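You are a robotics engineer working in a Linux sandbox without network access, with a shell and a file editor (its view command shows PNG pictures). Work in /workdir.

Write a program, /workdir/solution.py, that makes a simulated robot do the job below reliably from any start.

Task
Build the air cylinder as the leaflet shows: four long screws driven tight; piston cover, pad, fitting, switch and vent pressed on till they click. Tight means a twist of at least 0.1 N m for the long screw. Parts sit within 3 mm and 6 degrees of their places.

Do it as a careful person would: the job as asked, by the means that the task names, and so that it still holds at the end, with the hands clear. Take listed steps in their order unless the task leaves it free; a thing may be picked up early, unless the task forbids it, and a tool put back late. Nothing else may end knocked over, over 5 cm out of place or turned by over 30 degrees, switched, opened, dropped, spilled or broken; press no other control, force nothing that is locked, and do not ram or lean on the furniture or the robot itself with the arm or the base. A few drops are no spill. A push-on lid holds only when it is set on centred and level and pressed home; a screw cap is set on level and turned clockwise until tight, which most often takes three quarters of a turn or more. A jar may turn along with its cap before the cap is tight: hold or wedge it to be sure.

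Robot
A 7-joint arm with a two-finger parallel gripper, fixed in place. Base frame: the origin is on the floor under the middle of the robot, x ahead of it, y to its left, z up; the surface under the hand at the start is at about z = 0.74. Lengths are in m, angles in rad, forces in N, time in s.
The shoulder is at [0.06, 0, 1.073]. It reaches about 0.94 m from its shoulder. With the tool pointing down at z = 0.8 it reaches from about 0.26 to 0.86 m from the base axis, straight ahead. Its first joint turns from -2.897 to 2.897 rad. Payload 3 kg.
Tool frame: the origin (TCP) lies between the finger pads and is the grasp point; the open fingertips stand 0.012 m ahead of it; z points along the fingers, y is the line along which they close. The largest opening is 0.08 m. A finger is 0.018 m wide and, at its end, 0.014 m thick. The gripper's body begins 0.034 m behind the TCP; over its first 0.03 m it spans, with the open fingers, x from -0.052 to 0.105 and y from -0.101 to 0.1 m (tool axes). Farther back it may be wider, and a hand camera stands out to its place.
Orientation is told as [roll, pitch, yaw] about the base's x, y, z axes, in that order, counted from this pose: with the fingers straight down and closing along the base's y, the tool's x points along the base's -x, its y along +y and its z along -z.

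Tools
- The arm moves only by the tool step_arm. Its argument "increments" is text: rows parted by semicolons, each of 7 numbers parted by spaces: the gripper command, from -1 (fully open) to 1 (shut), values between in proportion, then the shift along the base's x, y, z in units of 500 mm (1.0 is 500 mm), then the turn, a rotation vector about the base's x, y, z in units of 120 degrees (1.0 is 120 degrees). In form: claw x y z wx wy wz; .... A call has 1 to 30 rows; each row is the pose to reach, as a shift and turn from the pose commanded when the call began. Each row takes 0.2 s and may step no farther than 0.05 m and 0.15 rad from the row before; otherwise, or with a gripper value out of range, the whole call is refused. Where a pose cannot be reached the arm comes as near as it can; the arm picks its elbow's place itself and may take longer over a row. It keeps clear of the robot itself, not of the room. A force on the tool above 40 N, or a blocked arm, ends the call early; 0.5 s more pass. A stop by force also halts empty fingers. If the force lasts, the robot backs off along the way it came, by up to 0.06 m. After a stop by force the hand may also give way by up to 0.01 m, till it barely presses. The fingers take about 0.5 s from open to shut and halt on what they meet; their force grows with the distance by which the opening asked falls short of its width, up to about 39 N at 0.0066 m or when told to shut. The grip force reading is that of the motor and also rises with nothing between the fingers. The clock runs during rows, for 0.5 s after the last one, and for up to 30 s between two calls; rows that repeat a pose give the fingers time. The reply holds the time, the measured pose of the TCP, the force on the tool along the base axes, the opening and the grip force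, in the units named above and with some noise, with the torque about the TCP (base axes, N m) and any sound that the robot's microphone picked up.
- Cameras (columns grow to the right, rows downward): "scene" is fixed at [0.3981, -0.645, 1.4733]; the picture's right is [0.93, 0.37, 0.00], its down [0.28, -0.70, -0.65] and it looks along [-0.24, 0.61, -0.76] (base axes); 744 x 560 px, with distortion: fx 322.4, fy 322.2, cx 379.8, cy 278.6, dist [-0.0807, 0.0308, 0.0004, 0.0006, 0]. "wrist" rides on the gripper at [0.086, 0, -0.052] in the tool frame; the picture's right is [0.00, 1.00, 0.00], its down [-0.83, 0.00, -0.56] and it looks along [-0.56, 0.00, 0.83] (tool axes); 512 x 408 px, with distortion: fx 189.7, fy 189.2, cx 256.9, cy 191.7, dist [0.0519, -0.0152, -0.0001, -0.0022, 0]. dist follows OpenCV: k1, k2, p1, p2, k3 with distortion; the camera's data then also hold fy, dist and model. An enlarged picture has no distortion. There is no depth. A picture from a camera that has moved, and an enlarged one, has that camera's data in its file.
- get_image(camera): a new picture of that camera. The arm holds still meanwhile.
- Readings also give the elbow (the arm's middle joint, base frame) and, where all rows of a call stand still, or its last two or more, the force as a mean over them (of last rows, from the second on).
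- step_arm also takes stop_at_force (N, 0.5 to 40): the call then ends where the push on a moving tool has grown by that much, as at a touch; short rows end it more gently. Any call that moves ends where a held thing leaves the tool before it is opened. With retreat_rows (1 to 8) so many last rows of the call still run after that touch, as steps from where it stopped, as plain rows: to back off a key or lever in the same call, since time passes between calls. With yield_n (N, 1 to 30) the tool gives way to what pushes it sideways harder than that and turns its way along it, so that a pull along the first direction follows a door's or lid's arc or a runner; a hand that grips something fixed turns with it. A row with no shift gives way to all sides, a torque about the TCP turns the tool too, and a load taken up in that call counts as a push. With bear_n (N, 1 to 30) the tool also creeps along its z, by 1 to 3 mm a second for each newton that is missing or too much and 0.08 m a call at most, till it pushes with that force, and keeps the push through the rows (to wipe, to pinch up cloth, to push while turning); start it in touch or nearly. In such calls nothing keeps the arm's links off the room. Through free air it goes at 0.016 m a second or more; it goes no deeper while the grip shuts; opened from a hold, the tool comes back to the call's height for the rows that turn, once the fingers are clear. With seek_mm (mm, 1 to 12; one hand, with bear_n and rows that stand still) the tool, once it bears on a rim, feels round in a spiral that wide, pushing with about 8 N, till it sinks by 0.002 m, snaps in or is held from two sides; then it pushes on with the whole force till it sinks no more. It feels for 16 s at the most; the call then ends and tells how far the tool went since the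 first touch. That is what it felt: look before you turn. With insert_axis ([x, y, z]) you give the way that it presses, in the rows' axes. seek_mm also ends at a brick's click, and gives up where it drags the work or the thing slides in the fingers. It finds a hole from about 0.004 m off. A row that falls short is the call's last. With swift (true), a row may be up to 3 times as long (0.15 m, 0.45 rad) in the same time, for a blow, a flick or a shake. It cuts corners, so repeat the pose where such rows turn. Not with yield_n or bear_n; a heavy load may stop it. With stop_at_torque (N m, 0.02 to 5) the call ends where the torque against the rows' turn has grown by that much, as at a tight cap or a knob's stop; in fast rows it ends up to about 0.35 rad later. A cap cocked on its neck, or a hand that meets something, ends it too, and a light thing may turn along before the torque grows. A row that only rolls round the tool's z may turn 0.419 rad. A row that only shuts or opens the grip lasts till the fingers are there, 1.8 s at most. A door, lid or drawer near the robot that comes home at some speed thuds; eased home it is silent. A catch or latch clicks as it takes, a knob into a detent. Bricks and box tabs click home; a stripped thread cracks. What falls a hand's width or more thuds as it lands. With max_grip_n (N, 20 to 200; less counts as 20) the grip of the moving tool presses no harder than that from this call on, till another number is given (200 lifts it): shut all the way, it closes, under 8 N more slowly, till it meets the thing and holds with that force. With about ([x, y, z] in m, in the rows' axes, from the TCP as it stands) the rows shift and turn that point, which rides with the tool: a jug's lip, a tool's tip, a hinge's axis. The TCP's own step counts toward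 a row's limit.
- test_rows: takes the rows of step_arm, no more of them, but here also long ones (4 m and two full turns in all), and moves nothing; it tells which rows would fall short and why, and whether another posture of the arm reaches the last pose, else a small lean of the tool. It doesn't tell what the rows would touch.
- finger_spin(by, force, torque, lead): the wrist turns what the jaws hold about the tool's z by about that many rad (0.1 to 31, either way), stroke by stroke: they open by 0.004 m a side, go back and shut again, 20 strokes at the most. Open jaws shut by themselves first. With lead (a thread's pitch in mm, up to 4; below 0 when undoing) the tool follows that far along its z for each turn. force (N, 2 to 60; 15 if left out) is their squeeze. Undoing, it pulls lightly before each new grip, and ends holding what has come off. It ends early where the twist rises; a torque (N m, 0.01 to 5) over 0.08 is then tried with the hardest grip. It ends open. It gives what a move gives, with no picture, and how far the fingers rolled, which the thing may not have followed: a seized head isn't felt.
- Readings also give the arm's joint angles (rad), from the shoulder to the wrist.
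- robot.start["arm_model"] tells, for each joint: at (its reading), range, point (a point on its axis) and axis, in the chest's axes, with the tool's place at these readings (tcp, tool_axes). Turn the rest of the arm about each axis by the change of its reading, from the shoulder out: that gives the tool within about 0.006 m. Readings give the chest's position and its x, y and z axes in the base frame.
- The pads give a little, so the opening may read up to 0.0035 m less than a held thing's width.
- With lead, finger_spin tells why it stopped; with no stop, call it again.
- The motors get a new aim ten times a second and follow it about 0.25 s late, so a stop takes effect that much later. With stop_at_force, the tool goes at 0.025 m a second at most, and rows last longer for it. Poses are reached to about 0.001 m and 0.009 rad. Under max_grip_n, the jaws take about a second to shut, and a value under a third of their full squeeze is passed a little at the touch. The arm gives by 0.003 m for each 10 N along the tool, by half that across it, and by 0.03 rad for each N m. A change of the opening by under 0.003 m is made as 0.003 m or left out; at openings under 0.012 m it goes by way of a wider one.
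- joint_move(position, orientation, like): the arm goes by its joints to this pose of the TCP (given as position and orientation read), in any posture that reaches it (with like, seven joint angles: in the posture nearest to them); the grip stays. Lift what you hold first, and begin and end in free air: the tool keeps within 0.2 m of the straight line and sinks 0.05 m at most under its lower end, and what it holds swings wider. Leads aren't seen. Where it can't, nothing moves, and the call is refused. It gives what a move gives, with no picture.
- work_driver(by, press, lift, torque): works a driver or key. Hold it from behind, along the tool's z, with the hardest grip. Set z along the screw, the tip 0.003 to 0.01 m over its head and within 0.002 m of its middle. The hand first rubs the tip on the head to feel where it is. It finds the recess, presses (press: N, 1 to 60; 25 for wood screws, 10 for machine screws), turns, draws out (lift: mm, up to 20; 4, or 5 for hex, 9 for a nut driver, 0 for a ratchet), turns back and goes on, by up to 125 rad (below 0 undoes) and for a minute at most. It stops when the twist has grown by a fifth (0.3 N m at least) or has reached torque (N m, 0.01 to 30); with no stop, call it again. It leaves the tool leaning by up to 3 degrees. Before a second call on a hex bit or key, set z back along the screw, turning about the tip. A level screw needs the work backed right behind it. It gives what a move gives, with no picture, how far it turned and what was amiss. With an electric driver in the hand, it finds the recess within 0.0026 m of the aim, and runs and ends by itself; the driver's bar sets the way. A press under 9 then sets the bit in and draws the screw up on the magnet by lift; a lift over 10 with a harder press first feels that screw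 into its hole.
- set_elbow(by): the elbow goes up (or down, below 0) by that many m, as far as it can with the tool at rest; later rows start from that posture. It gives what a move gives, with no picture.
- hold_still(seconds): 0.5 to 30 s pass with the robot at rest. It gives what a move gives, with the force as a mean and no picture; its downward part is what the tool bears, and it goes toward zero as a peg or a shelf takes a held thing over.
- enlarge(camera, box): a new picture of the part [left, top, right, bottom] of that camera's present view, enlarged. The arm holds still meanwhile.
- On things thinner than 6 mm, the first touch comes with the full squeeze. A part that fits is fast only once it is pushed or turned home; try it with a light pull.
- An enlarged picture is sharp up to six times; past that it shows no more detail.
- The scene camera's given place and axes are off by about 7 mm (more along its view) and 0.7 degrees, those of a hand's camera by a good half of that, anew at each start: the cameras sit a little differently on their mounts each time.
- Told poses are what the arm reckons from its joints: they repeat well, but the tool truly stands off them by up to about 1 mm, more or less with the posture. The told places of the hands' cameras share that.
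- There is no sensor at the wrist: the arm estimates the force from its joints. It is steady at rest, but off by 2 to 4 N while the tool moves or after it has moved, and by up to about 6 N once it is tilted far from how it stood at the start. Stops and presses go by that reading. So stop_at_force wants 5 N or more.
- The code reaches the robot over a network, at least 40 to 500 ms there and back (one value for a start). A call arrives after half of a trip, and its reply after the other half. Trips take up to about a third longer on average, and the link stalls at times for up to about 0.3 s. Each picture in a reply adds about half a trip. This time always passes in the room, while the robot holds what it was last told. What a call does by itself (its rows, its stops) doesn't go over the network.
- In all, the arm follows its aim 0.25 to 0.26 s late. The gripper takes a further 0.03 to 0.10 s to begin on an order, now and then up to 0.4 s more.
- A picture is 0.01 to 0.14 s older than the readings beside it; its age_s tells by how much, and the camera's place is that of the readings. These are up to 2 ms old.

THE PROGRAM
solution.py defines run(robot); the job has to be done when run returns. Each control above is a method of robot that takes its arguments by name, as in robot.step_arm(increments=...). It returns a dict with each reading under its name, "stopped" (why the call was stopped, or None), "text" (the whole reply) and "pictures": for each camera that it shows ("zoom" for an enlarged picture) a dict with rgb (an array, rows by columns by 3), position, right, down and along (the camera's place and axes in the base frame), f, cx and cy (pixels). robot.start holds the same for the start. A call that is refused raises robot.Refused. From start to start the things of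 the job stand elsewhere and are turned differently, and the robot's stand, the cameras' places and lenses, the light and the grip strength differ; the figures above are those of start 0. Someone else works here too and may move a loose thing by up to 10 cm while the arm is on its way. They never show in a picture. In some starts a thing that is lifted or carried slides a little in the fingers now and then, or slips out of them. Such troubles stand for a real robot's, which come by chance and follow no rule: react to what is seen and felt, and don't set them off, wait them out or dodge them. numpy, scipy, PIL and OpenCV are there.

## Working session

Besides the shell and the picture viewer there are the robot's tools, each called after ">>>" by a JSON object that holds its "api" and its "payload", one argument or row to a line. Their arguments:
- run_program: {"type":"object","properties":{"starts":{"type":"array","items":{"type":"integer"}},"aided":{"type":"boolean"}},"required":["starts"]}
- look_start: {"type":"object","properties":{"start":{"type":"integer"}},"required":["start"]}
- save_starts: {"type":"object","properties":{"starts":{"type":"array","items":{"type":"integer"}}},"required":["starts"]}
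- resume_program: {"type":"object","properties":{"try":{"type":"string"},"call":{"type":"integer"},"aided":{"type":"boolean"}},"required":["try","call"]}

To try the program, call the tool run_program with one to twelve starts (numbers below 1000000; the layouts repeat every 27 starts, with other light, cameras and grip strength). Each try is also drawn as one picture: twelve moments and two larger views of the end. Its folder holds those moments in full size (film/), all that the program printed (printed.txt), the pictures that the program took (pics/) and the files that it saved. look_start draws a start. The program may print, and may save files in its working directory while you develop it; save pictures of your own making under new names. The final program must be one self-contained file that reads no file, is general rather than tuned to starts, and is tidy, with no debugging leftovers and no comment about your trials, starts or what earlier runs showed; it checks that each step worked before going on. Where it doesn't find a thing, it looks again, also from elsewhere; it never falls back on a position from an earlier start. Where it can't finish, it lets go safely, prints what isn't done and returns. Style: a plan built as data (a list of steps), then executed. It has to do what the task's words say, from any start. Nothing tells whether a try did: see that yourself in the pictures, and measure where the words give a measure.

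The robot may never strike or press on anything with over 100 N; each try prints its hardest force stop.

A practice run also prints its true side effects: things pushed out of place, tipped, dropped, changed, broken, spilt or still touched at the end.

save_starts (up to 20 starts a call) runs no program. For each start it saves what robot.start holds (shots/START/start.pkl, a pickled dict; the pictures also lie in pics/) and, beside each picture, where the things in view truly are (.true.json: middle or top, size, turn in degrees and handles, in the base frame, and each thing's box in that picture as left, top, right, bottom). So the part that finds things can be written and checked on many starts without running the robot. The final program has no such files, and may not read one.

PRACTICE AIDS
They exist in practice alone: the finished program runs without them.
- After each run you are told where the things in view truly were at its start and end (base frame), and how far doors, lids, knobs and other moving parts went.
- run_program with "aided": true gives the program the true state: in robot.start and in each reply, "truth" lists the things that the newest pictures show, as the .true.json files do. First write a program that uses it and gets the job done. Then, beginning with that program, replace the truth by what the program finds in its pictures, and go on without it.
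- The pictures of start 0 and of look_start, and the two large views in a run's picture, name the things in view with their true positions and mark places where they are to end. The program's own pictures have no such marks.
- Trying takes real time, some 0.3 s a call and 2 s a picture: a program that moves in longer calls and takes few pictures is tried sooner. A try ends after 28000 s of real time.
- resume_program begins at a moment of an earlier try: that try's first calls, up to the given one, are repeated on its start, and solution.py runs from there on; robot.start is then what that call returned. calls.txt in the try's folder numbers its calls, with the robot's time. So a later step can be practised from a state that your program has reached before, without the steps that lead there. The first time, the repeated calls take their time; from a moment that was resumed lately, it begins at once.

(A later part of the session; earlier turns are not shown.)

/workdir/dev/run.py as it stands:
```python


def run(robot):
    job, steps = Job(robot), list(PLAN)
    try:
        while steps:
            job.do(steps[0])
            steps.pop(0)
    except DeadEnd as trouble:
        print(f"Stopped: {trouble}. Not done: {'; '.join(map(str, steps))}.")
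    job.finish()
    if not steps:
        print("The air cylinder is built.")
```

```bash
cd /workdir; ls; ls dev dev/src; wc -l dev/src/* dev/run.py; cat dev/final.sh; cat dev/mk.sh; cat dev/p4.py
```

```text
dev
pics
runs
shots
solution.py
start0
dev:
a1.py
base.py
c1.py
c10.py
c11.py
c12.py
c2.py
c3.py
c4.py
c5.py
c6.py
c7.py
c8.py
c9.py
c9a.out
c9b.out
cal1.py
cal2.py
cal3.py
cal4.py
cal5.py
cal6.py
cfg.json
col1.py
d1.py
d2.py
d3.py
e1.py
e2.py
e3.py
e4.py
ed.py
eye4.pkl
f1.py
f2.py
f3.py
f3f.out
f4.py
final.sh
final_v1.py
found
h.py
hand.py
leaf.png
lg.sh
lib.py
m0.png
m12.png
m6.png
mk.sh
mont.py
p1.out
p1.py
p2.py
p3.py
p4.out
p4.py
rect.py
run.py
s1.py
s2.py
show.png
show.py
show2.png
src
src_bak1
src_bak2
src_bak3
src_bak4
src_draft
st.py
stitch.py
sv.py
t.py
t1.py
t2.py
t3.out
t3.py
t4.py
t5.py
t6.py
tr.py
v.py
vv.py
x1.py
x2.py
x3.py
x4.py
x5.py

dev/src:
10_basics.py
20_shapes.py
30_models.py
40_sight.py
45_finding.py
50_arm.py
60_room.py
70_survey.py
80_grasp.py
85_untangle.py
90_skills.py
95_plan.py
   131 dev/src/10_basics.py
   198 dev/src/20_shapes.py
   213 dev/src/30_models.py
   227 dev/src/40_sight.py
   292 dev/src/45_finding.py
   221 dev/src/50_arm.py
   143 dev/src/60_room.py
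   195 dev/src/70_survey.py
   204 dev/src/80_grasp.py
   159 dev/src/85_untangle.py
   284 dev/src/90_skills.py
   330 dev/src/95_plan.py
    13 dev/run.py
  2610 total
#!/bin/sh
cd /workdir; cat dev/src/*.py dev/run.py | grep -v '^ *NOTE(' > solution.py; python3 -c "import ast;ast.parse(open('solution.py').read())"; grep -c NOTE solution.py; wc solution.py
#!/bin/sh
# usage: dev/mk.sh '{"resume":..., "until":..}'
cd /workdir; echo "${1:-{\}}" > dev/cfg.json; cat dev/src/*.py dev/h.py > solution.py; python3 -c "import ast;ast.parse(open('solution.py').read())"; cat dev/cfg.json
"""offline plan simulation from really surveyed states, with noise: p4.py [-n noise_runs] [layouts]"""
import p1
from p1 import *
from st import state
import re
RUNS={}
for f in sorted(glob.glob('/workdir/runs/03[3-9]*/state01.pkl')+glob.glob('/workdir/runs/04*/state01.pkl')):
    r=f.split('/')[-2]; RUNS[int(r.split('start')[1])%27]=r
old=p1.setup
def setup2(s):
    lay,k=s%27,s//27
    job=state(RUNS[lay],1) if lay in RUNS else old(next(x for x in SV if x%27==lay))
    rng=np.random.default_rng(s)
    for t in job.things:
        if k and t.kind in LOOSE: t.pose=nudged(t.pose,np.r_[rng.normal(size=2)*1.5*MM,0,0,0,rng.normal()*2*DEG],t.centre)
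    return job
p1.setup=setup2
if __name__=='__main__':
    cv2.setNumThreads(1); print(sorted(RUNS),flush=True)
    with Pool(2) as p:
        for o in p.imap(work,[int(a) for a in sys.argv[1:] if a!='-v']): print(o,flush=True)
```

```bash
cd /workdir; cat dev/src/95_plan.py dev/run.py; cat dev/src/85_untangle.py
```

```text
# ---------------------------------------------------------------- the steps

class Survey:
    def __str__(self):
        return "find the fixture, the parts and the driver"

    def run(self, job):
        job.surveyor.survey()
        job.racked_driver, = job.surveyor.loose(DRIVER)


class ClearWays:
    def __str__(self):
        return "move aside the parts that would be hard to get at"

    def run(self, job):
        """Goes through the plan in thought, and makes room where a part could not be taken in its turn."""
        used, added = [], []
        for step in PLAN:
            if isinstance(step, Put):
                seat = step.seat(job)
                transfer = job.clear_way(step.kind, seat, used, added)
                used += [transfer.thing] if transfer else job.parts(step.kind, seat, used)[:1]
                added.append(Thing(step.kind, seat.poses[0]))


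def is_seated(seen, thing):
    return bool(seen) and length(seen.centre - thing.centre) < 3 * MM and angle_between(seen.pose[:3, 2], UP) < 4 * DEG


@dataclass
class Put:
    """Sets a part in its seat. Lengths are in mm, in the fixture's frame."""
    kind: Kind
    height: float               # of the seat
    mouth: float                # the height of the rim or pin that guides the part
    most_fall: float            # how far it may slide down by itself
    astride: float = 0          # the opening at which the fingertips bear on its top
    at: tuple = (0, 0)
    firm: bool = False          # the mouth bears being felt for

    def __str__(self):
        return f"put the {self.kind.name} in its place"

    def seat(self, job):
        seated = job.frame() @ pose(np.r_[self.at, self.height] * MM)
        return Seat([seated @ likeness for likeness in self.kind.likenesses()], self.most_fall * MM,
                    job.frame()[2, 3] + self.mouth * MM, tuple(job.surveyor.built), self.firm)

    def run(self, job):
        if not job.unchecked:
            job.surveyor.built.append(self.put(job, self.seat(job)))
            job.unchecked = True
        trouble = self.check(job, *job.surveyor.built[::-1])
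        job.unchecked = False
        if trouble:
            job.surveyor.built.pop()
            raise trouble

    def put(self, job, seat):
        transfer = job.fetch(self.kind, seat)
        job.arm.sounds = ""
        try:
            return job.hand.set_down(seat, transfer.place)
        except Lost:
            if length(flat(job.arm.tool[:3, 3] - seat.poses[0][:3, 3])) > 0.05:
                raise
            return job.hand.let_go(transfer.place.opening, Thing(self.kind, seat.poses[0]))

    def check(self, job, thing, *work):
        """Sees or feels whether the part has gone all the way down, and pushes on one that hangs.
        Returns what is amiss with it, if anything."""
        hand, reach = job.hand, (self.mouth + 15 - self.height) * MM
        seen = hand.locate(thing, work, 12 * MM)
        if not is_seated(seen, thing):
            hanging = hand.locate(thing, work, reach) or thing
            slack = max(0.0, hanging.centre[2] - thing.centre[2] - 10 * MM)
            stance = job.clear_top(thing, self.astride * MM, slack)
            height = hand.touch(stance, reach)
            hand.withdraw()
            if abs(height) < 3 * MM and not stance.fall:
                return None
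            seen = height > 0 and hand.locate(thing, work, reach)
        if is_seated(seen, thing):
            thing.pose = nudged(thing.pose, np.r_[np.zeros(5), wrap(seen.yaw - thing.yaw)])
            return None
        if seen:
            thing.pose = seen.pose
            return Trouble(f"the {thing.kind.name} is stuck above its seat")
        job.things.remove(thing)
        return Lost(thing.kind)


@dataclass
class Press:
    """Presses the part that was put last."""
    kind: Kind
    astride: float = 0

    def __str__(self):
        return f"press the {self.kind.name} on till it clicks"

    def run(self, job):
        job.hand.touch(job.clear_top(job.surveyor.built[-1], self.astride * MM), 3 * MM)
        clicked = job.hand.press(35)
        job.hand.withdraw()
        if not clicked:
            raise Trouble(f"the {self.kind.name} did not click")


@dataclass
class Drive:
    """Drives a long screw, with the electric driver."""
    at: tuple

    def __str__(self):
        return "drive a long screw tight"

    def run(self, job):
        standing, driven = (job.frame() @ pose(np.r_[self.at, height] * MM) for height in (SCREW_SET, SCREW_DRIVEN))
        screw = min((thing for thing in job.surveyor.built if thing.kind is SCREW),
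                    key=lambda thing: length(thing.pose[:3, 3] - standing[:3, 3]))
        head = screw.skin[:, 2].max()
        over = at_height(standing, head + (4 - BIT_TIP) * MM)
        seat = Seat([over @ spin for spin in spins_of(12)], 0.0, head, tuple(job.surveyor.built))
        job.hold_driver(seat)
        tool = job.hand.bring(seat).tool
        job.hand.line_up(tool)
        job.hand.lower(tool)
        tip = job.hand.drive()
        NOTE("driven", tip=None if tip is None else apply(inverse(driven), tip) / MM)
        job.pilot.require_load()
        if tip is None or tip[2] > Thing(SCREW, driven).skin[:, 2].max() - MM:
            raise Trouble("the screw is not driven home")
        screw.pose = driven


class ReturnDriver:
    def __str__(self):
        return "put the electric driver back in its rack"

    def run(self, job):
        job.hold_driver(job.rack_seat())
        job.rack_driver(job.rack_seat())


BLOCK_TOP, BOSS_TOP, PISTON_TOP, BARREL_TOP, CAP_TOP, ROD_SHOULDER, ROD_TIP = 34, 44, 74, 137.4, 155.6, 178, 191.3
SCREW_SET, SCREW_DRIVEN = 32.5, 26.5

PLAN = [
    Survey(),
    ClearWays(),
    Put(GASKET, 34, BOSS_TOP, most_fall=8, astride=42),
    Put(FITTING, 24.3, BLOCK_TOP, most_fall=8, at=PORT, firm=True),
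    Press(FITTING),
    Put(SWITCH, 20.7, BLOCK_TOP, most_fall=10, at=POCKET, firm=True),
    Press(SWITCH),
    Put(ROD, 35.8, BOSS_TOP, most_fall=4),
    Put(SEAL, 49, ROD_SHOULDER, most_fall=125, astride=25),
    Put(MAGNET, 57, ROD_SHOULDER, most_fall=117, astride=25),
    Put(SEAL, 65, ROD_SHOULDER, most_fall=109, astride=25),
    Put(COVER, 74, ROD_SHOULDER, most_fall=100, astride=21),
    Press(COVER, astride=21),
    Put(SPRING, 82, ROD_SHOULDER, most_fall=90, astride=21),
    Put(BUMPER, 122.5, ROD_SHOULDER, most_fall=52, astride=21),
    Put(BARREL, 37.4, PISTON_TOP, most_fall=28, astride=34),
    Put(CAP, 137.6, BARREL_TOP, most_fall=4, astride=34),
    *[Put(SCREW, SCREW_SET, CAP_TOP, most_fall=30, at=at) for at in BOLTS],
    *[Drive(at) for at in BOLTS],
    ReturnDriver(),
    Put(BUSH, 139.6, ROD_SHOULDER, most_fall=13, astride=21),
    Put(WIPER, 160.8, ROD_SHOULDER, most_fall=14, astride=21),
    Put(PAD, 178.3, ROD_TIP, most_fall=9, firm=True),
    Press(PAD),
    Put(VENT, 144.6, CAP_TOP, most_fall=8, at=VENT_HOLE, firm=True),
    Press(VENT),
]


# ---------------------------------------------------------------- the job

class Job:
    VEERS = np.array([0, 0, 50, -50, 0, 100, -100, 25, -25, 0]) * DEG      # the side from which each try comes

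    def __init__(self, robot):
        self.arm, self.things = Arm(robot), []
        self.pilot = Pilot(self.arm, self.things)
        self.surveyor = Surveyor(self.pilot, Camera(self.arm))
        self.planner = Planner(self.arm.chain, self.things)
        self.untangler = Untangler(self.surveyor, self.planner)
        self.hand = Hand(self.surveyor, self.planner)
        self.racked_driver = None   # the driver as it stood before it was first taken
        self.unchecked = False      # the part that was put last has yet to be checked

    def frame(self):
        """The fixture's frame; once the front cap is on, turned as that is."""
        built = self.surveyor.built
        host = next((thing for thing in built if thing.kind is CAP), built[0])
        return pose(built[0].pose[:3, 3], host.pose[:3, :3])

    def parts(self, kind, seat, used=()):
        """The parts to choose from for a seat: one that is stuck there, or else all of the kind."""
        parts = [thing for thing in self.surveyor.loose(kind) if thing not in used]
        return [thing for thing in parts if length(flat(thing.centre - seat.poses[0][:3, 3])) < 15 * MM] or parts

    def shift(self, way):
        """Moves a thing out of the way."""
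        NOTE(type(way).__name__, way.thing.kind.name, cost=way.pick.cost, opening=way.pick.opening / MM, tilt=np.arctan2(way.pick.tool[2, 0], -way.pick.tool[2, 2]) / DEG)
        if isinstance(way, Drag):
            self.hand.drag(way)
        else:
            self.hand.take(way)
            self.hand.lay_down(way.place)

    def find(self, kind):
        """Makes sure that a loose thing of a kind is known. If none is to be seen, looks under the
        front cap, and then for one that has fallen over or lies on top of something."""
        surveyor = self.surveyor
        if not surveyor.loose(kind) and surveyor.search_bench([kind]):
            for cap in surveyor.loose(CAP):
                spot, way = cap.centre, self.untangler.way_out(cap, self.things)
                if way:
                    self.shift(way)
                    surveyor.search_near([kind], spot)
        if not surveyor.loose(kind):
            surveyor.fallen.add(kind)
            if surveyor.search_bench([kind]):
                raise DeadEnd(f"the {kind.name} is not to be seen")

    def clear_way(self, kind, seat, used=(), added=()):
        """Moves things aside till a part of a kind can be brought to a seat with room to spare, in a scene
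        that lacks the used things and has the added ones. Returns the transfer for that, or None."""
        for moves_left in range(6, -1, -1):
            scene = [thing for thing in self.things if thing not in used] + list(added)
            parts = self.parts(kind, seat, used)
            transfer = self.planner.best_transfer(parts, seat, scene)
            remedies = (self.untangler.remedy(part, seat, scene) for part in parts)
            remedy = moves_left and not transfer and next(filter(None, remedies), None)
            if not remedy:
                NOTE("rehearsed", kind.name, cost=(transfer.pick.cost, transfer.place.cost) if transfer else "NONE")
                break
            NOTE("making room for", kind.name)
            self.shift(remedy)
        return transfer

    def clear_top(self, thing, opening, slack=0.0):
        """Moves parts aside till the fingertips can get at a thing's top. Returns the stance for that."""
        for moves_left in (3, 2, 1, 0):
            stance = self.planner.pushing(thing, opening, self.things, slack)
            if stance:
                return stance
            remedy = moves_left and self.untangler.push_remedy(thing, opening, slack)
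            if not remedy:
                break
            self.shift(remedy)
        raise Trouble(f"the fingers cannot get at the top of the {thing.kind.name}")

    def fetch(self, kind, seat):
        """Takes a thing of a kind in a way that suits a seat. Returns the transfer."""
        self.find(kind)
        transfer = (self.clear_way(kind, seat)
                    or self.planner.best_transfer(self.parts(kind, seat), seat, self.things, CLEARANCES))
        if not transfer:
            for part in self.parts(kind, seat)[:1]:
                self.surveyor.revisit(part)
            raise Trouble(f"the hand cannot get at the {kind.name}")
        NOTE("plan", kind.name, cost=(transfer.pick.cost, transfer.place.cost), fall=transfer.place.fall / MM, tilt=[np.arctan2(T[2, 0], -T[2, 2]) / DEG for T in (transfer.pick.tool, transfer.place.tool)])
        self.hand.take(transfer)
        return transfer

    def rack_seat(self, turns=1):
        """The driver's place in its rack: turned as it was, or in any of a number of ways."""
        rack = next(thing for thing in self.things if thing.kind is DRIVER_RACK)
        return Seat([levelled(self.racked_driver) @ spin for spin in spins_of(turns)], 0.03, rack.skin[:, 2].max())

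    def rack_driver(self, seat):
        driver = self.hand.set_down(seat)
        self.hand.look_after(driver, 2 * MM)
        if driver not in self.things or length(driver.pose[:3, 3] - seat.poses[0][:3, 3]) > 10 * MM:
            raise Trouble("the driver is not in its rack")

    def hold_driver(self, seat):
        """Takes the driver from behind, unless it is in the hand. If it lies, it is first stood in its rack."""
        if not self.pilot.load:
            self.find(DRIVER)
            if self.surveyor.loose(DRIVER)[0].tumbled:
                rack = self.rack_seat(12)
                transfer = self.fetch(DRIVER, rack)
                stood = shifted(transfer.place.tool, -UP * transfer.place.fall) @ transfer.grasp.hold
                self.rack_driver(replace(rack, poses=[stood]))
            self.fetch(DRIVER, seat)

    def recover(self, trouble):
        """Searches for a thing that has gone astray, or puts a held part back where it was taken."""
        if isinstance(trouble, Lost):
            self.arm.aim_fingers(WIDE_OPEN)
            self.surveyor.fallen.add(trouble.kind)
            self.surveyor.search_near([trouble.kind], self.arm.tool[:3, 3])
        elif self.pilot.load:
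            self.arm.fingers(self.pilot.grip.closed * MM)
            self.pilot.require_load()
            if self.pilot.load.kind is not DRIVER or self.hand.taken.thing.tumbled:
                self.hand.lay_down(self.hand.taken.pick)

    def do(self, step):
        """Carries out a step, and tries again from another side where it goes wrong."""
        last_trouble = None
        for veer in self.VEERS:
            self.planner.veer = veer
            try:
                self.recover(last_trouble)
                return step.run(self)
            except (Trouble, self.arm.robot.Refused) as trouble:
                print(f"While trying to {step}: {trouble}.")
                NOTE("TROUBLE", trouble)
                last_trouble = trouble
        raise DeadEnd(f"could not {step}")

    def finish(self):
        """Leaves the hand empty and well above the bench."""
        if self.pilot.load:
            with suppress(Trouble):
                self.hand.lay_down(self.hand.taken.pick)
        if self.pilot.load:
            self.hand.lower(at_height(self.arm.tool, BENCH_Z))
            self.arm.fingers(WIDE_OPEN)
            self.pilot.load = None
        self.arm.move(self.pilot.raised(self.arm.tool, 0.28), speed=0.1)


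def run(robot):
    job, steps = Job(robot), list(PLAN)
    try:
        while steps:
            job.do(steps[0])
            steps.pop(0)
    except DeadEnd as trouble:
        print(f"Stopped: {trouble}. Not done: {'; '.join(map(str, steps))}.")
    job.finish()
    if not steps:
        print("The air cylinder is built.")


# ---------------------------------------------------------------- making room

TIPPY = (SPRING, BUSH, PAD)


@dataclass
class Drag:
    """A way to slide a thing along the bench under the fingertips."""
    thing: Thing
    pick: Stance
    path: list                  # the tool's poses on the way, in its frame at the start


class Untangler:
    """Plans the moves after which a part that is hemmed in, or at the edge of the arm's reach, can be taken."""

    def __init__(self, surveyor, planner):
        self.surveyor, self.planner, self.chain, self.things = surveyor, planner, planner.chain, planner.things

    def rooms(self, spots, points):
        """How much room the hand has at spots, less what they lie beyond easy reach."""
        shadows = np.minimum(1.5 * (points[:, 2] - BENCH_Z), 0.1)
        return np.array([(np.linalg.norm(points[:, :2] - spot[:2], axis=1) - shadows).min()
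                         - max(0.0, length(flat(spot - self.chain.shoulder)) - 0.75) for spot in spots])

    def free_spots(self, scene):
        """Places on the bench that are in easy reach and clear of everything; the roomiest first."""
        spots = np.array([flat(self.chain.shoulder) + reach * turn(UP * yaw)[:, 0] + UP * BENCH_Z
                          for reach in np.arange(0.44, 0.73, 0.02) for yaw in np.arange(-np.pi, np.pi, 0.035)])
        spots = spots[self.surveyor.inside(spots) > 0.07]
        rooms = self.rooms(spots, obstacles(dict.fromkeys(self.things + scene))[::3])
        for _ in range(6):
            spot = spots[rooms.argmax()]
            rooms[np.linalg.norm(spots - spot, axis=1) < 0.06] = -1
            yield spot

    def way_aside(self, thing, scene, seat, clearances):
        """A transfer to a free spot; with a seat, to one from which it can later go there. None if there is none."""
        kind, others, planner = thing.kind, obstacles(self.things, thing), self.planner
        if not planner.can_take(thing, others, clearances):
            return None
        rests = sorted(kind.rests, key=lambda rest: abs(rest[2, 2] - thing.pose[2, 2]))[:1]
        rests += kind.tumbles if thing.tumbled else []
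        rests = [shifted(rest, -flat(apply(rest, kind.shape.centre))) for rest in rests
                 if Thing(kind, rest).skin[:, 2].min() < 2 * MM]
        scene = [other for other in scene if other is not thing]
        for spot, rest in product(self.free_spots(scene), rests):
            laid = [Thing(kind, pose(spot) @ spin @ rest) for spin in spins_of(8)]
            near = around(others, spot, 0.2) * [1, 1, 0] + UP * laid[0].centre[2]
            laid = [there for there in laid if there.distance(near).min(initial=1) > 0.015]
            if seat:
                distinct = laid if kind.folds or abs(rest[2, 2]) < 0.7 else laid[:1]
                later = [planner.transfer(there, seat, scene) for there in distinct]
                least = min((way.cost for way in later if way), default=0)
                laid = [there for there, way in zip(laid, cycle(later)) if way and way.cost < least + 1]
            poses = [there.pose @ spin for there in laid for spin in spins_of(kind.folds or 2)]
            transfer = poses and planner.transfer(thing, Seat(poses, 5 * MM), self.things, clearances)
            if transfer:
                return transfer
        return None

    def footholds(self, thing, points):
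        """The stances with both fingertips, or one of the open fingers, on a thing's top; the best first."""
        own, near, stances = tops(thing.skin), around(points, thing.centre, 0.25), []
        contacts = [(0.55 * thing.kind.grips[0].width * MM, 0.0)]
        contacts += [(WIDE_OPEN, side * (WIDE_OPEN / 2 + 7 * MM)) for side in (-1, 1) if thing.upright]
        yaws = np.arange(0, 360, 10) * DEG if thing.upright else thing.yaw + np.array([0, np.pi])
        options = []
        for (opening, side), yaw, tilt in product(contacts, yaws, np.arange(-55, 56, 5) * DEG):
            tool = fingertips_on(thing.skin.mean(0), yaw, tilt, side)
            if self.chain.may_reach(tool):
                tool = shifted(tool, UP * lift_needed(tool, opening, own, 0.0))
                if not lift_needed(tool, opening, near, CLEARANCES[-1][0]):
                    cost = next(cost for margin, _, cost in CLEARANCES if not lift_needed(tool, opening, near, margin))
                    options.append((cost + bool(side) + 2 * abs(tilt) + self.planner.wryness(tool), tool, opening))
        for cost, tool, opening in sorted(options, key=itemgetter(0)):
            stances += filter(None, [self.planner.stance(tool, cost, opening, points)])
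            if len(stances) == 40:
                break
        return sorted(stances, key=attrgetter("cost"))

    def slides(self, thing):
        """The paths along which a thing can slide without meeting anything, each as a list of moves."""
        near = [other for other in self.things if other is not thing and other.distance(thing.centre) < 0.2]
        skin = thing.skin[::3]

        def gaps(move):
            return np.array([other.distance(apply(move, skin)).min() for other in near])

        least = np.minimum(gaps(pose()), 6 * MM) - MM
        twists = np.array([0, 45, -45, 90, -90] if thing.kind.folds else [0]) * DEG
        for way, reach, twist in product(spins_of(18), (0.02, 0.04, 0.07, 0.1), twists):
            shares = np.linspace(0, 1, 2 + int(max(reach / 0.006, abs(twist) / 0.12)))[1:]
            path = [nudged(pose(), share * np.r_[reach * way[:3, 0], 0, 0, twist], thing.centre) for share in shares]
            if all((gaps(move) > least).all() for move in path[::-1]):
                yield path

    def follows(self, stance, path, points):
        """Whether the hand keeps clear, and the arm keeps its posture, on a path from a stance."""
        near = around(points, stance.tool[:3, 3], 0.3)
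        if any(lift_needed(move @ stance.tool, stance.opening, near, 1.5 * MM) for move in path[::-1]):
            return False
        joints = self.chain.solve(path[-1] @ stance.tool, stance.joints)
        return joints is not None and arm_room(self.chain, joints, points) > ARM_ROOM

    def drag(self, thing):
        """A drag toward where a low thing can be taken or, failing that, has more room. None if there is none.
        A thing that could tip over as it lags behind the fingers goes only a short way at a time."""
        points = obstacles(self.things, thing)
        low = (thing.kind in LOOSE or thing.tumbled) and thing.skin[:, 2].max() < BENCH_Z + 0.045
        stances = self.footholds(thing, points) if low else []
        paths = list(self.slides(thing)) if stances else []
        ends = [thing.centre] + [apply(path[-1], thing.centre) for path in paths]
        rooms, inside = np.minimum(self.rooms(ends, points), 0.05), self.surveyor.inside(ends)
        gains = rooms[1:] - rooms[0] - [len(path) * MM for path in paths]
        steps, fallback = 10 if thing.kind in TIPPY else None, None
        for k in np.argsort(-gains):
            path, onward = paths[k], inside[k + 1] > min(0.05, inside[0])
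            stance = onward and next((stance for stance in stances if self.follows(stance, path, points)), None)
            if stance:
                drag = Drag(thing, stance, [inverse(stance.tool) @ move @ stance.tool for move in path[:steps]])
                if self.planner.can_take(Thing(thing.kind, path[-1] @ thing.pose), points, ROOMY[:-1]):
                    return drag
                fallback = fallback or (drag if gains[k] > 0 else None)
        return fallback

    def way_out(self, thing, scene, seat=None):
        """The safest move that frees a thing: a roomy transfer, else a drag, else a tight transfer. Or None."""
        if is_covered(thing, self.things):
            return None
        return (self.way_aside(thing, scene, seat, ROOMY) or self.drag(thing)
                or self.way_aside(thing, scene, seat, CLEARANCES))

    def remedy(self, thing, seat, scene):
        """A move of a thing, or of a loose neighbour, after which the thing can go to a seat. Or None."""
        def is_free_without(*others):
            return self.planner.transfer(thing, seat, [other for other in scene if other not in others])

        gaps = {other: other.distance(thing.skin).min() for other in self.surveyor.loose(*LOOSE) if other is not thing}
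        near = sorted((other for other in gaps if gaps[other] < 0.12), key=gaps.get)
        staying, blockers = [other for other in near if other in scene], []
        if staying and is_free_without(*staying):
            blockers = [other for other in staying if is_free_without(other)] or staying[:1]
        ways = [self.way_out(thing, scene, seat)] + [self.way_out(other, scene) for other in blockers]
        if not any(ways):
            looming = [other for other in near if gaps[other] < other.skin[:, 2].max() - BENCH_Z + 0.015]
            ways = [self.way_out(other, scene) for other in looming]
        return min(filter(None, ways), key=lambda way: way.pick.cost + 2 * isinstance(way, Drag), default=None)

    def push_remedy(self, thing, opening, slack):
        """A move of a loose part that keeps the fingertips from a thing's top, or None."""
        loose = self.surveyor.loose(*LOOSE)
        stance = self.planner.pushing(thing, opening, [other for other in self.things if other not in loose], slack)
        blockers = [other for other in loose if stance and (
            lift_needed(stance.tool, opening, other.skin, 3 * MM)
            or arm_room(self.chain, stance.joints, other.skin) < ARM_ROOM)]
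        return next(filter(None, (self.way_out(other, self.things) for other in blockers)), None)
```

```bash
cd /workdir; cat dev/src/10_basics.py dev/src/50_arm.py dev/src/60_room.py
```

```text
"""Builds the air cylinder of the leaflet.

The wrist camera is calibrated on the fixture and the bench is surveyed. Every
part is then measured where it lies, gripped clear of its neighbours, measured
again in the fingers, set in its place and checked there.
"""
from contextlib import suppress
from copy import copy
from dataclasses import dataclass, field, replace
from functools import cached_property, lru_cache
from heapq import heapify, heappop, heappush
from itertools import cycle, product
from operator import attrgetter, itemgetter

import cv2
import numpy as np
from scipy.optimize import least_squares
from scipy.spatial import cKDTree
from scipy.spatial.transform import Rotation

MM = 0.001
DEG = np.pi / 180
EX, EY, UP = np.eye(3)
BENCH_Z = 0.74
SKIN_STEP = 4 * MM
TOOL_DOWN = np.diag([-1.0, 1.0, -1.0])
WIDE_OPEN = 0.08
NO_PAINT = ""                   # for a body whose colour tells nothing


class Trouble(Exception):
    """A step did not work as it should."""


class DeadEnd(Exception):
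    """There is no way to go on with the job."""


class Lost(Trouble):
    """A part has gone astray near the hand."""

    def __init__(self, kind):
        super().__init__(f"the {kind.name} has gone astray")
        self.kind = kind


# ---------------------------------------------------------------- geometry

def unit(v):
    return v / (np.linalg.norm(v, axis=-1, keepdims=True) + 1e-12)


def length(v):
    return float(np.linalg.norm(v))


def flat(v):
    return np.array([v[0], v[1], 0.0])


def turn(rotvec):
    return cv2.Rodrigues(np.asarray(rotvec, float))[0]


def turn_between(a, b):
    """The shortest turn that takes direction a to direction b."""
    return turn(unit(np.cross(a, b)) * angle_between(a, b))


def rotvec_of(rot):
    return Rotation.from_matrix(rot).as_rotvec()


def angle_between(a, b):
    return float(np.arctan2(length(np.cross(a, b)), np.dot(a, b)))


def heading(v):
    return float(np.arctan2(v[1], v[0]))


def wrap(angle, period=2 * np.pi):
    return (angle + period / 2) % period - period / 2


def pose(p=(0, 0, 0), rot=None):
    t = np.eye(4)
    t[:3, 3] = p
    if rot is not None:
        t[:3, :3] = rot
    return t


def inverse(t):
    return pose(-t[:3, :3].T @ t[:3, 3], t[:3, :3].T)


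def apply(t, points):
    return np.asarray(points, float) @ t[:3, :3].T + t[:3, 3]


def shifted(t, by):
    return pose(t[:3, 3] + by, t[:3, :3])


def at_height(t, z):
    return shifted(t, UP * (z - t[2, 3]))


def nudged(t, x, pivot=None):
    """The pose shifted by x[:3] and turned by x[3:] about a pivot, or else its own origin."""
    rot = turn(x[3:6])
    pivot = t[:3, 3] if pivot is None else pivot
    return pose(pivot + x[:3] + rot @ (t[:3, 3] - pivot), rot @ t[:3, :3])


def blend(a, b, share):
    rot = turn(share * rotvec_of(b[:3, :3] @ a[:3, :3].T)) @ a[:3, :3]
    return pose(a[:3, 3] + share * (b[:3, 3] - a[:3, 3]), rot)


def spins_of(count):
    """Evenly spaced turns about z, as poses."""
    return [pose(rot=turn(UP * angle)) for angle in np.linspace(0, 2 * np.pi, count, endpoint=False)]


def tool_axes(yaw, tilt=0.0):
    """Fingers down with the camera behind them as seen along yaw; a positive
    tilt raises the camera's side."""
    return turn(UP * yaw) @ turn(EY * tilt) @ TOOL_DOWN


# ---------------------------------------------------------------- the arm

class Chain:
    """The arm's kinematics."""

    def __init__(self, start):
        model = start["arm_model"]
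        chest = pose(start["chest position"], np.array(start["chest axes"]).T)
        self.at = np.array(model["at"])
        self.low, self.high = np.array(model["range"]).T + [[0.04], [-0.04]]
        self.low[3] = 0.5
        self.points = apply(chest, model["point"])
        self.axes = unit(np.array(model["axis"]) @ chest[:3, :3].T)
        self.tool = chest @ pose(model["tcp"], Rotation.from_matrix(np.array(model["tool_axes"]).T).as_matrix())
        self.shoulder = self.points[0]

    def forward(self, q):
        """The tool's pose, and each joint's point and axis."""
        rot, shift = np.eye(3), np.zeros(3)
        points, axes = np.empty((7, 3)), np.empty((7, 3))
        for k in range(7):
            points[k], axes[k] = rot @ self.points[k] + shift, rot @ self.axes[k]
            rot = rot @ turn(self.axes[k] * (q[k] - self.at[k]))
            shift = points[k] - rot @ self.points[k]
        return pose(shift, rot) @ self.tool, points, axes

    def balls(self, q):
        """Balls that hold the wrist and the forearm: their centres and radii."""
        _, points, axes = self.forward(q)
        wrist, fore, side, motor = points[4], axes[4], axes[5], points[6] - 0.107 * axes[6]
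        balls = [(motor, 0.052), (motor - 0.04 * axes[6], 0.052), ((motor + wrist) / 2, 0.055), (wrist, 0.062),
                 (wrist + 0.07 * side, 0.062), (wrist + 0.08 * side - 0.08 * fore, 0.05),
                 (wrist + 0.06 * side - 0.16 * fore, 0.05), (wrist - 0.25 * fore, 0.075), (points[3], 0.1)]
        return np.array([centre for centre, _ in balls]), np.array([radius for _, radius in balls])

    def strain(self, q):
        """How awkward a posture is: joints near their ends, the elbow or wrist swung out."""
        share = (2 * q - self.low - self.high) / (self.high - self.low)
        return (share ** 8).sum(-1) + 0.15 * q[..., 2] ** 2 + 0.03 * q[..., 4] ** 2

    def solve(self, goal, q, relax=False):
        """The posture near q with the tool at goal, or None. With relax it eases the strain, too."""
        q = np.array(q, float)
        for k in range(50):
            tool, points, axes = self.forward(q)
            error = np.r_[goal[:3, 3] - tool[:3, 3], 0.3 * rotvec_of(goal[:3, :3] @ tool[:3, :3].T)]
            easing = relax and k < 25
            if length(error) < 2e-4 and not easing:
                return q
            jacobian = np.hstack([np.cross(axes, tool[:3, 3] - points), 0.3 * axes]).T
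            pull = -0.3 * (self.strain(q + 1e-4 * np.eye(7)) - self.strain(q)) / 1e-4 if easing else np.zeros(7)
            for _ in range(2):
                step = pull + jacobian.T @ np.linalg.solve(jacobian @ jacobian.T + 1e-4 * np.eye(6),
                                                           error - jacobian @ pull)
                stuck = ((q <= self.low) & (step < 0)) | ((q >= self.high) & (step > 0))
                if not stuck.any():
                    break
                jacobian[:, stuck], pull[stuck] = 0, 0
            q = np.clip(q + step / max(1, np.abs(step).max() / 0.4), self.low, self.high)
        return None

    def may_reach(self, goal):
        return length(goal[:3, 3] - 0.21 * goal[:3, 2] - self.shoulder) < 0.81

    def postures(self, goal):
        """Postures with the tool at goal, the easiest first."""
        if not self.may_reach(goal):
            return []
        found = []
        for roll in (0.0,) if goal[2, 2] < -0.9 else (0.0, -1.4, 1.4):
            seed = np.array([heading(goal[:3, 3] - 0.2 * goal[:3, 2] - self.shoulder), 0.3, 0, 1.9, roll, 1.0, 0])
            tool = self.forward(seed)[0]
            across = tool[:3, :3].T @ turn_between(goal[:3, 2], tool[:3, 2]) @ goal[:3, 0]
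            middle = (self.low[6] + self.high[6]) / 2
            seed[6] = np.clip(middle + wrap(heading(across) - middle), self.low[6], self.high[6])
            q = self.solve(goal, seed, relax=True)
            if q is not None and all(length(q - other) > 0.3 for other in found):
                found.append(q)
        return sorted(found, key=self.strain)


class Arm:
    """Moves the tool and keeps the latest readings."""

    def __init__(self, robot):
        self.robot = robot
        self.chain = Chain(robot.start)
        self.claw = -1.0
        self.offset = np.zeros(3)
        self.sounds = ""            # what the microphone has picked up since this was last emptied
        self.read(robot.start)

    def read(self, reply):
        rot = Rotation.from_euler("xyz", reply["orientation"]).as_matrix() @ TOOL_DOWN
        self.tool = pose(reply["position"] - self.offset, rot)
        self.joints = np.array(reply["joint angles"])
        self.opening = reply["gripper_width"]
        self.force, self.twist = np.array(reply["ft_force"]), reply["moment"][2]
        self.stopped = reply.get("stopped")
        self.sounds += f" {reply.get('heard', '')}"

    def rows(self, steps, **options):
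        """One call of step_arm; the steps are shifts and turns from the pose at its start."""
        scaled = np.array(steps) / np.repeat([0.5, 120 * DEG], 3)
        text = "; ".join(" ".join(f"{value:.6f}" for value in [self.claw, *row]) for row in scaled)
        self.read(self.robot.step_arm(increments=text, **options))

    def move(self, *goals, speed=0.23, **options):
        """Goes straight from goal to goal, at one speed or one for each. Returns whether it got there."""
        path = [self.tool]
        for goal, pace in zip(goals, np.broadcast_to(speed, len(goals))):
            start = path[-1]
            count = max(length(goal[:3, 3] - start[:3, 3]) / (0.2 * pace),
                        length(rotvec_of(goal[:3, :3] @ start[:3, :3].T)) / 0.13)
            path += [blend(start, goal, share) for share in np.linspace(0, 1, int(count + 1.98))[1:]]
        for first in range(1, len(path), 30):
            self.rows([np.r_[t[:3, 3] - self.tool[:3, 3], rotvec_of(t[:3, :3] @ self.tool[:3, :3].T)]
                       for t in path[first:first + 30]], **options)
            if self.stopped:
                return False
        return True

    def swing(self, goal, joints):
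        """Goes to a pose by the joints or, if the robot refuses that, by rows along the same way."""
        angles = Rotation.from_matrix(goal[:3, :3] @ TOOL_DOWN).as_euler("xyz")
        try:
            self.read(self.robot.joint_move(position=goal[:3, 3].tolist(), orientation=angles.tolist(),
                                            like=joints.tolist()))
        except self.robot.Refused:
            self.move(*[self.chain.forward(q)[0] for q in np.linspace(self.joints, joints, 6)[1:]])
        return not self.stopped

    def aim_fingers(self, opening):
        """Sets the opening that the fingers take with the next move."""
        self.claw = 1 - 2 * min(opening, WIDE_OPEN) / WIDE_OPEN

    def fingers(self, opening):
        self.aim_fingers(opening)
        self.rows([np.zeros(6)])

    def bear_down(self, force, **options):
        """Creeps straight down till the tool pushes with a force, and keeps that up for a while."""
        self.rows([np.zeros(6)] * 8, bear_n=force, insert_axis=[0, 0, -1], **options)


def told_pose(picture):
    axes = np.stack([picture["right"], picture["down"], picture["along"]], 1)
    return pose(picture["position"], Rotation.from_matrix(axes).as_matrix())


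class Camera:
    """The wrist camera."""
    PITCH = 34.16 * DEG
    AXES = turn(-EY * PITCH) @ turn(UP * np.pi / 2)

    def __init__(self, arm):
        self.arm = arm
        self.lens = arm.robot.start["pictures"]["wrist"]
        self.told_mount = pose(apply(inverse(arm.tool), self.lens["position"]), self.AXES)
        self.error = pose()         # where the camera truly is, seen from where it is told to be
        self.bench = None
        self.pairs = []             # readings of the tool, each with the camera's told pose

    @property
    def mount(self):
        return self.told_mount @ self.error

    def box(self, points):
        """The part of the picture that holds the points."""
        lens = self.lens
        size = np.array(lens["rgb"].shape[1::-1])
        seen = apply(inverse(self.arm.tool @ self.mount), points)
        rays = np.clip(seen[:, :2] / np.maximum(seen[:, 2:], 1e-3), -1.3, 1.3)
        matrix = np.array([[lens["f"], 0, lens["cx"]], [0, lens.get("fy", lens["f"]), lens["cy"]], [0, 0, 1]])
        pixels = cv2.projectPoints(np.c_[rays, np.ones(len(rays))], np.zeros(3), np.zeros(3), matrix,
                                   np.array(lens.get("dist", np.zeros(5)), float))[0][:, 0]
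        low, high = np.clip([pixels.min(0), pixels.max(0)], 0, size)
        half = size / 2 * np.clip(((high - low) / size).max(), 1 / 6, 1)
        middle = np.clip((low + high) / 2, half, size - half)
        return [int(round(value)) for value in [*(middle - half), *(middle + half)]]

    def look(self, points, margin=10 * MM):
        """An enlarged view of the points and a margin about them."""
        points = np.vstack([np.atleast_2d(points) + margin * way for way in [*np.eye(3), *-np.eye(3)]])
        picture = self.arm.robot.enlarge(camera="wrist", box=self.box(points))["pictures"]["zoom"]
        told = told_pose(picture)
        self.pairs.append((self.arm.tool, told))
        if self.bench is None:
            self.bench = bench_colour(picture["rgb"])
        return View(picture, told @ self.error, told @ inverse(self.told_mount), self.arm.opening, self.bench)

    def facing(self, place, target, yaw):
        """The tool's pose at which the camera stands at a place and sees the target clear of the fingers."""
        rot = turn_between(-UP, target - place) @ tool_axes(yaw, self.PITCH - 14 * DEG)
        return pose(place - rot @ self.mount[:3, 3], rot)

    def calibrate(self, sightings):
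        """Finds how the camera truly sits from several (view, fixture as measured in it). Returns the fixture."""
        points = FIXTURE.shape.skin[::40]
        first = sightings[0][1]

        def misfit(x):
            error, fixture = nudged(pose(), x[:6]), nudged(first.pose, x[6:])
            gaps = [view.project(apply(inverse(view.camera @ error) @ fixture, points))
                    - view.pixels(apply(seen.pose, points)) for view, seen in sightings]
            level = np.r_[(fixture[2, 3] - BENCH_Z) / MM, fixture[:2, 2] / 0.002]
            return np.r_[np.ravel(gaps) * 2 / len(points) ** 0.5, x[:3] / (6 * MM), x[3:6] / 0.008, level]

        x = least_squares(misfit, np.zeros(12), x_scale=MM).x
        self.error = nudged(pose(), x[:6])
        self.match_readings()
        return Thing(FIXTURE, nudged(first.pose, x[6:]))

    def match_readings(self):
        """Tells the camera's place on the tool from the level offset that the tool's readings have."""
        rows = np.vstack([np.c_[told[:3, :3] @ self.AXES.T, -np.eye(3)[:, :2]] for _, told in self.pairs])
        x = np.linalg.lstsq(rows, np.ravel([told[:3, 3] - tool[:3, 3] for tool, told in self.pairs]), rcond=None)[0]
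        self.told_mount, self.arm.offset = pose(x[:3], self.AXES), np.r_[x[3:], 0]
        self.arm.tool = shifted(self.arm.tool, -self.arm.offset)

# ---------------------------------------------------------------- keeping clear

@lru_cache
def hand_boxes(opening_mm):
    """The hand's boxes in the tool's frame: centres, half sizes, and which of them are fingers."""
    fingers = fingers_shape(opening_mm).solids
    boxes = [*fingers, *PALM.solids, *WRIST.solids]
    return (np.array([box.centre for box in boxes]), np.array([box.half for box in boxes]),
            np.arange(len(boxes)) < len(fingers))


def hand_lowest(tool, opening):
    """The height of the lowest corner of each of the hand's boxes."""
    centres, halves, _ = hand_boxes(round(opening / MM))
    return apply(tool, centres)[:, 2] - halves @ np.abs(tool[2, :3])


def lift_needed(tool, opening, points, margin):
    """How far above a pose the hand has to stop, as it comes straight down, to keep a margin from the
    points (its body keeps 2 mm more) and to clear the bench. Zero if it gets there."""
    centres, halves, is_finger = hand_boxes(round(opening / MM))
    lift = max(0.0, (BENCH_Z + np.where(is_finger, 1, 5) * MM - hand_lowest(tool, opening)).max() - 1e-6)
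    halves = halves + margin + 2 * MM * ~is_finger[:, None]
    middles, spans = apply(tool, centres), halves @ np.abs(tool[:3, :3].T)
    x, y, z = points[points[:, 2] > (middles - spans)[:, 2].min()].T
    box, point = np.nonzero((z > (middles - spans)[:, 2:]) & (np.abs(x - middles[:, :1]) < spans[:, :1])
                            & (np.abs(y - middles[:, 1:2]) < spans[:, 1:2]))
    local = (np.stack([x[point], y[point], z[point]], 1) - middles[box]) @ tool[:3, :3]
    enter, leave = box_crossing(local, -tool[2, :3], halves[box])
    return leave[leave > enter].max(initial=lift)


def tops(points, cell=3 * MM):
    """Of the points that stand one above the other, the highest."""
    points = points[np.argsort(-points[:, 2])]
    return points[np.unique(np.round(points[:, :2] / cell) @ [1, 10000], return_index=True)[1]]


def obstacles(things, *without):
    return tops(np.vstack([np.empty((0, 3))] + [thing.skin for thing in things if thing not in without]))


def arm_room(chain, joints, points):
    """How far the wrist and the forearm stay from the bench and the points."""
    centres, radii = chain.balls(joints)
    room = (centres[:, 2] - radii).min() - BENCH_Z
    gaps = points[points[:, 2] > BENCH_Z + room - 0.05, None] - centres
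    gaps[..., 2] = np.minimum(gaps[..., 2], 0)
    return (np.linalg.norm(gaps, axis=-1) - radii).min(initial=room)


def around(points, place, radius):
    return points[np.linalg.norm(points[:, :2] - place[:2], axis=1) < radius]


class Pilot:
    """Takes the hand, and what it holds, from place to place above the things on the bench."""
    CRUISE = 0.2

    def __init__(self, arm, things):
        self.arm, self.chain, self.things = arm, arm.chain, things
        self.load = None            # the held thing, with its pose in the tool's frame
        self.grip = None            # how that is held

    def load_skin(self, tool):
        return apply(tool, self.load.skin[::5]) if self.load else np.empty((0, 3))

    def height(self, tool):
        """How far above the bench the hand and its load are."""
        return min(hand_lowest(tool, self.arm.opening).min(), self.load_skin(tool)[:, 2].min(initial=9)) - BENCH_Z

    def raised(self, tool, height):
        return shifted(tool, UP * max(0.0, height - self.height(tool)))

    def lifted(self, joints, height, reach=1.0):
        """A posture with the hand raised to a height and drawn in to a reach, if the arm can do that."""
        tool = self.chain.forward(joints)[0]
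        out = flat(tool[:3, 3] - self.chain.shoulder)
        higher = self.chain.solve(self.raised(shifted(tool, unit(out) * min(0.0, reach - length(out))), height), joints)
        return joints if higher is None else higher

    def swing_is_clear(self, start, end, points):
        floor = min(self.CRUISE, *(self.height(self.chain.forward(joints)[0]) for joints in (start, end))) - 0.03
        points = points[points[:, 2] > BENCH_Z + floor - 0.03]
        for joints in np.linspace(start, end, int(np.abs(end - start).max() / 0.04) + 2):
            tool = self.chain.forward(joints)[0]
            load, near = self.load_skin(tool), around(points, tool[:3, 3], 0.3)
            if (self.height(tool) < floor or arm_room(self.chain, joints, points) < 0.02
                    or lift_needed(tool, self.arm.opening, near, 0.015) > 0
                    or (len(load) and len(near) and cKDTree(load).query(near)[0].min() < 0.02)):
                return False
        return True

    def legs(self, start, end):
        """The swing between two postures, cut into legs that keep near a straight line."""
        path = np.array([self.chain.forward(joints)[0][:3, 3] for joints in np.linspace(start, end, 9)])
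        if (np.linalg.norm(path - np.linspace(path[0], path[-1], 9), axis=1).max() < 0.15
                and path[:, 2].min() > min(path[0, 2], path[-1, 2]) - 0.035):
            return [end]
        return self.legs(start, (start + end) / 2) + self.legs((start + end) / 2, end)

    def route(self, joints, points):
        """The lowest clear way to above a posture, direct or else nearer to the shoulder:
        the pose to rise to, and the postures to swing through."""
        for detour in (False, True):
            start, end = self.arm.joints, joints
            for height in np.arange(2, 20) * self.CRUISE / 8:
                start, end = self.lifted(start, height), self.lifted(end, height)
                stops = [start, *[self.lifted(stop, height, 0.6) for stop in (start, end) if detour], end]
                swings = list(zip(stops, stops[1:]))
                if height >= self.CRUISE and all(self.swing_is_clear(*swing, points) for swing in swings):
                    return self.chain.forward(start)[0], [leg for swing in swings for leg in self.legs(*swing)]
        raise Trouble("there is no clear way for the arm")

    def holds(self):
        return self.arm.opening / MM > 0.3 * self.grip.width + 0.7 * self.grip.closed

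    def require_load(self):
        if self.load and not self.holds():
            kind, self.load = self.load.kind, None
            raise Lost(kind)

    def require(self, arrived):
        self.require_load()
        if not arrived:
            raise Trouble(f"the arm was stopped on its way ({self.arm.stopped})")

    def travel(self, goal, joints):
        """Up, across and straight down to a pose; slowly where the hand passes close by something."""
        arm, points = self.arm, obstacles(self.things)
        apart = inverse(goal) @ at_height(arm.tool, goal[2, 3])
        if length(apart[:3, 3]) > 12 * MM or length(rotvec_of(apart[:3, :3])) > 8 * DEG:
            there = self.chain.solve(goal, joints)
            top, legs = self.route(joints if there is None else there, points)
            self.require(top[2, 3] < arm.tool[2, 3] + 3 * MM or arm.move(top))
            for leg in legs:
                self.require(arm.swing(self.chain.forward(leg)[0], leg))
            if arm.tool[2, 3] < goal[2, 3] + 3 * MM:
                return
        level = max(arm.tool[2, 3], goal[2, 3])
        tight = goal[2, 3] + lift_needed(goal, arm.opening, around(points, goal[:3, 3], 0.2), 10 * MM)
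        self.require(arm.move(at_height(arm.tool, level), at_height(goal, level), at_height(goal, min(tight, level)),
                              goal, speed=[0.1, 0.1, 0.23, 0.05]))
```

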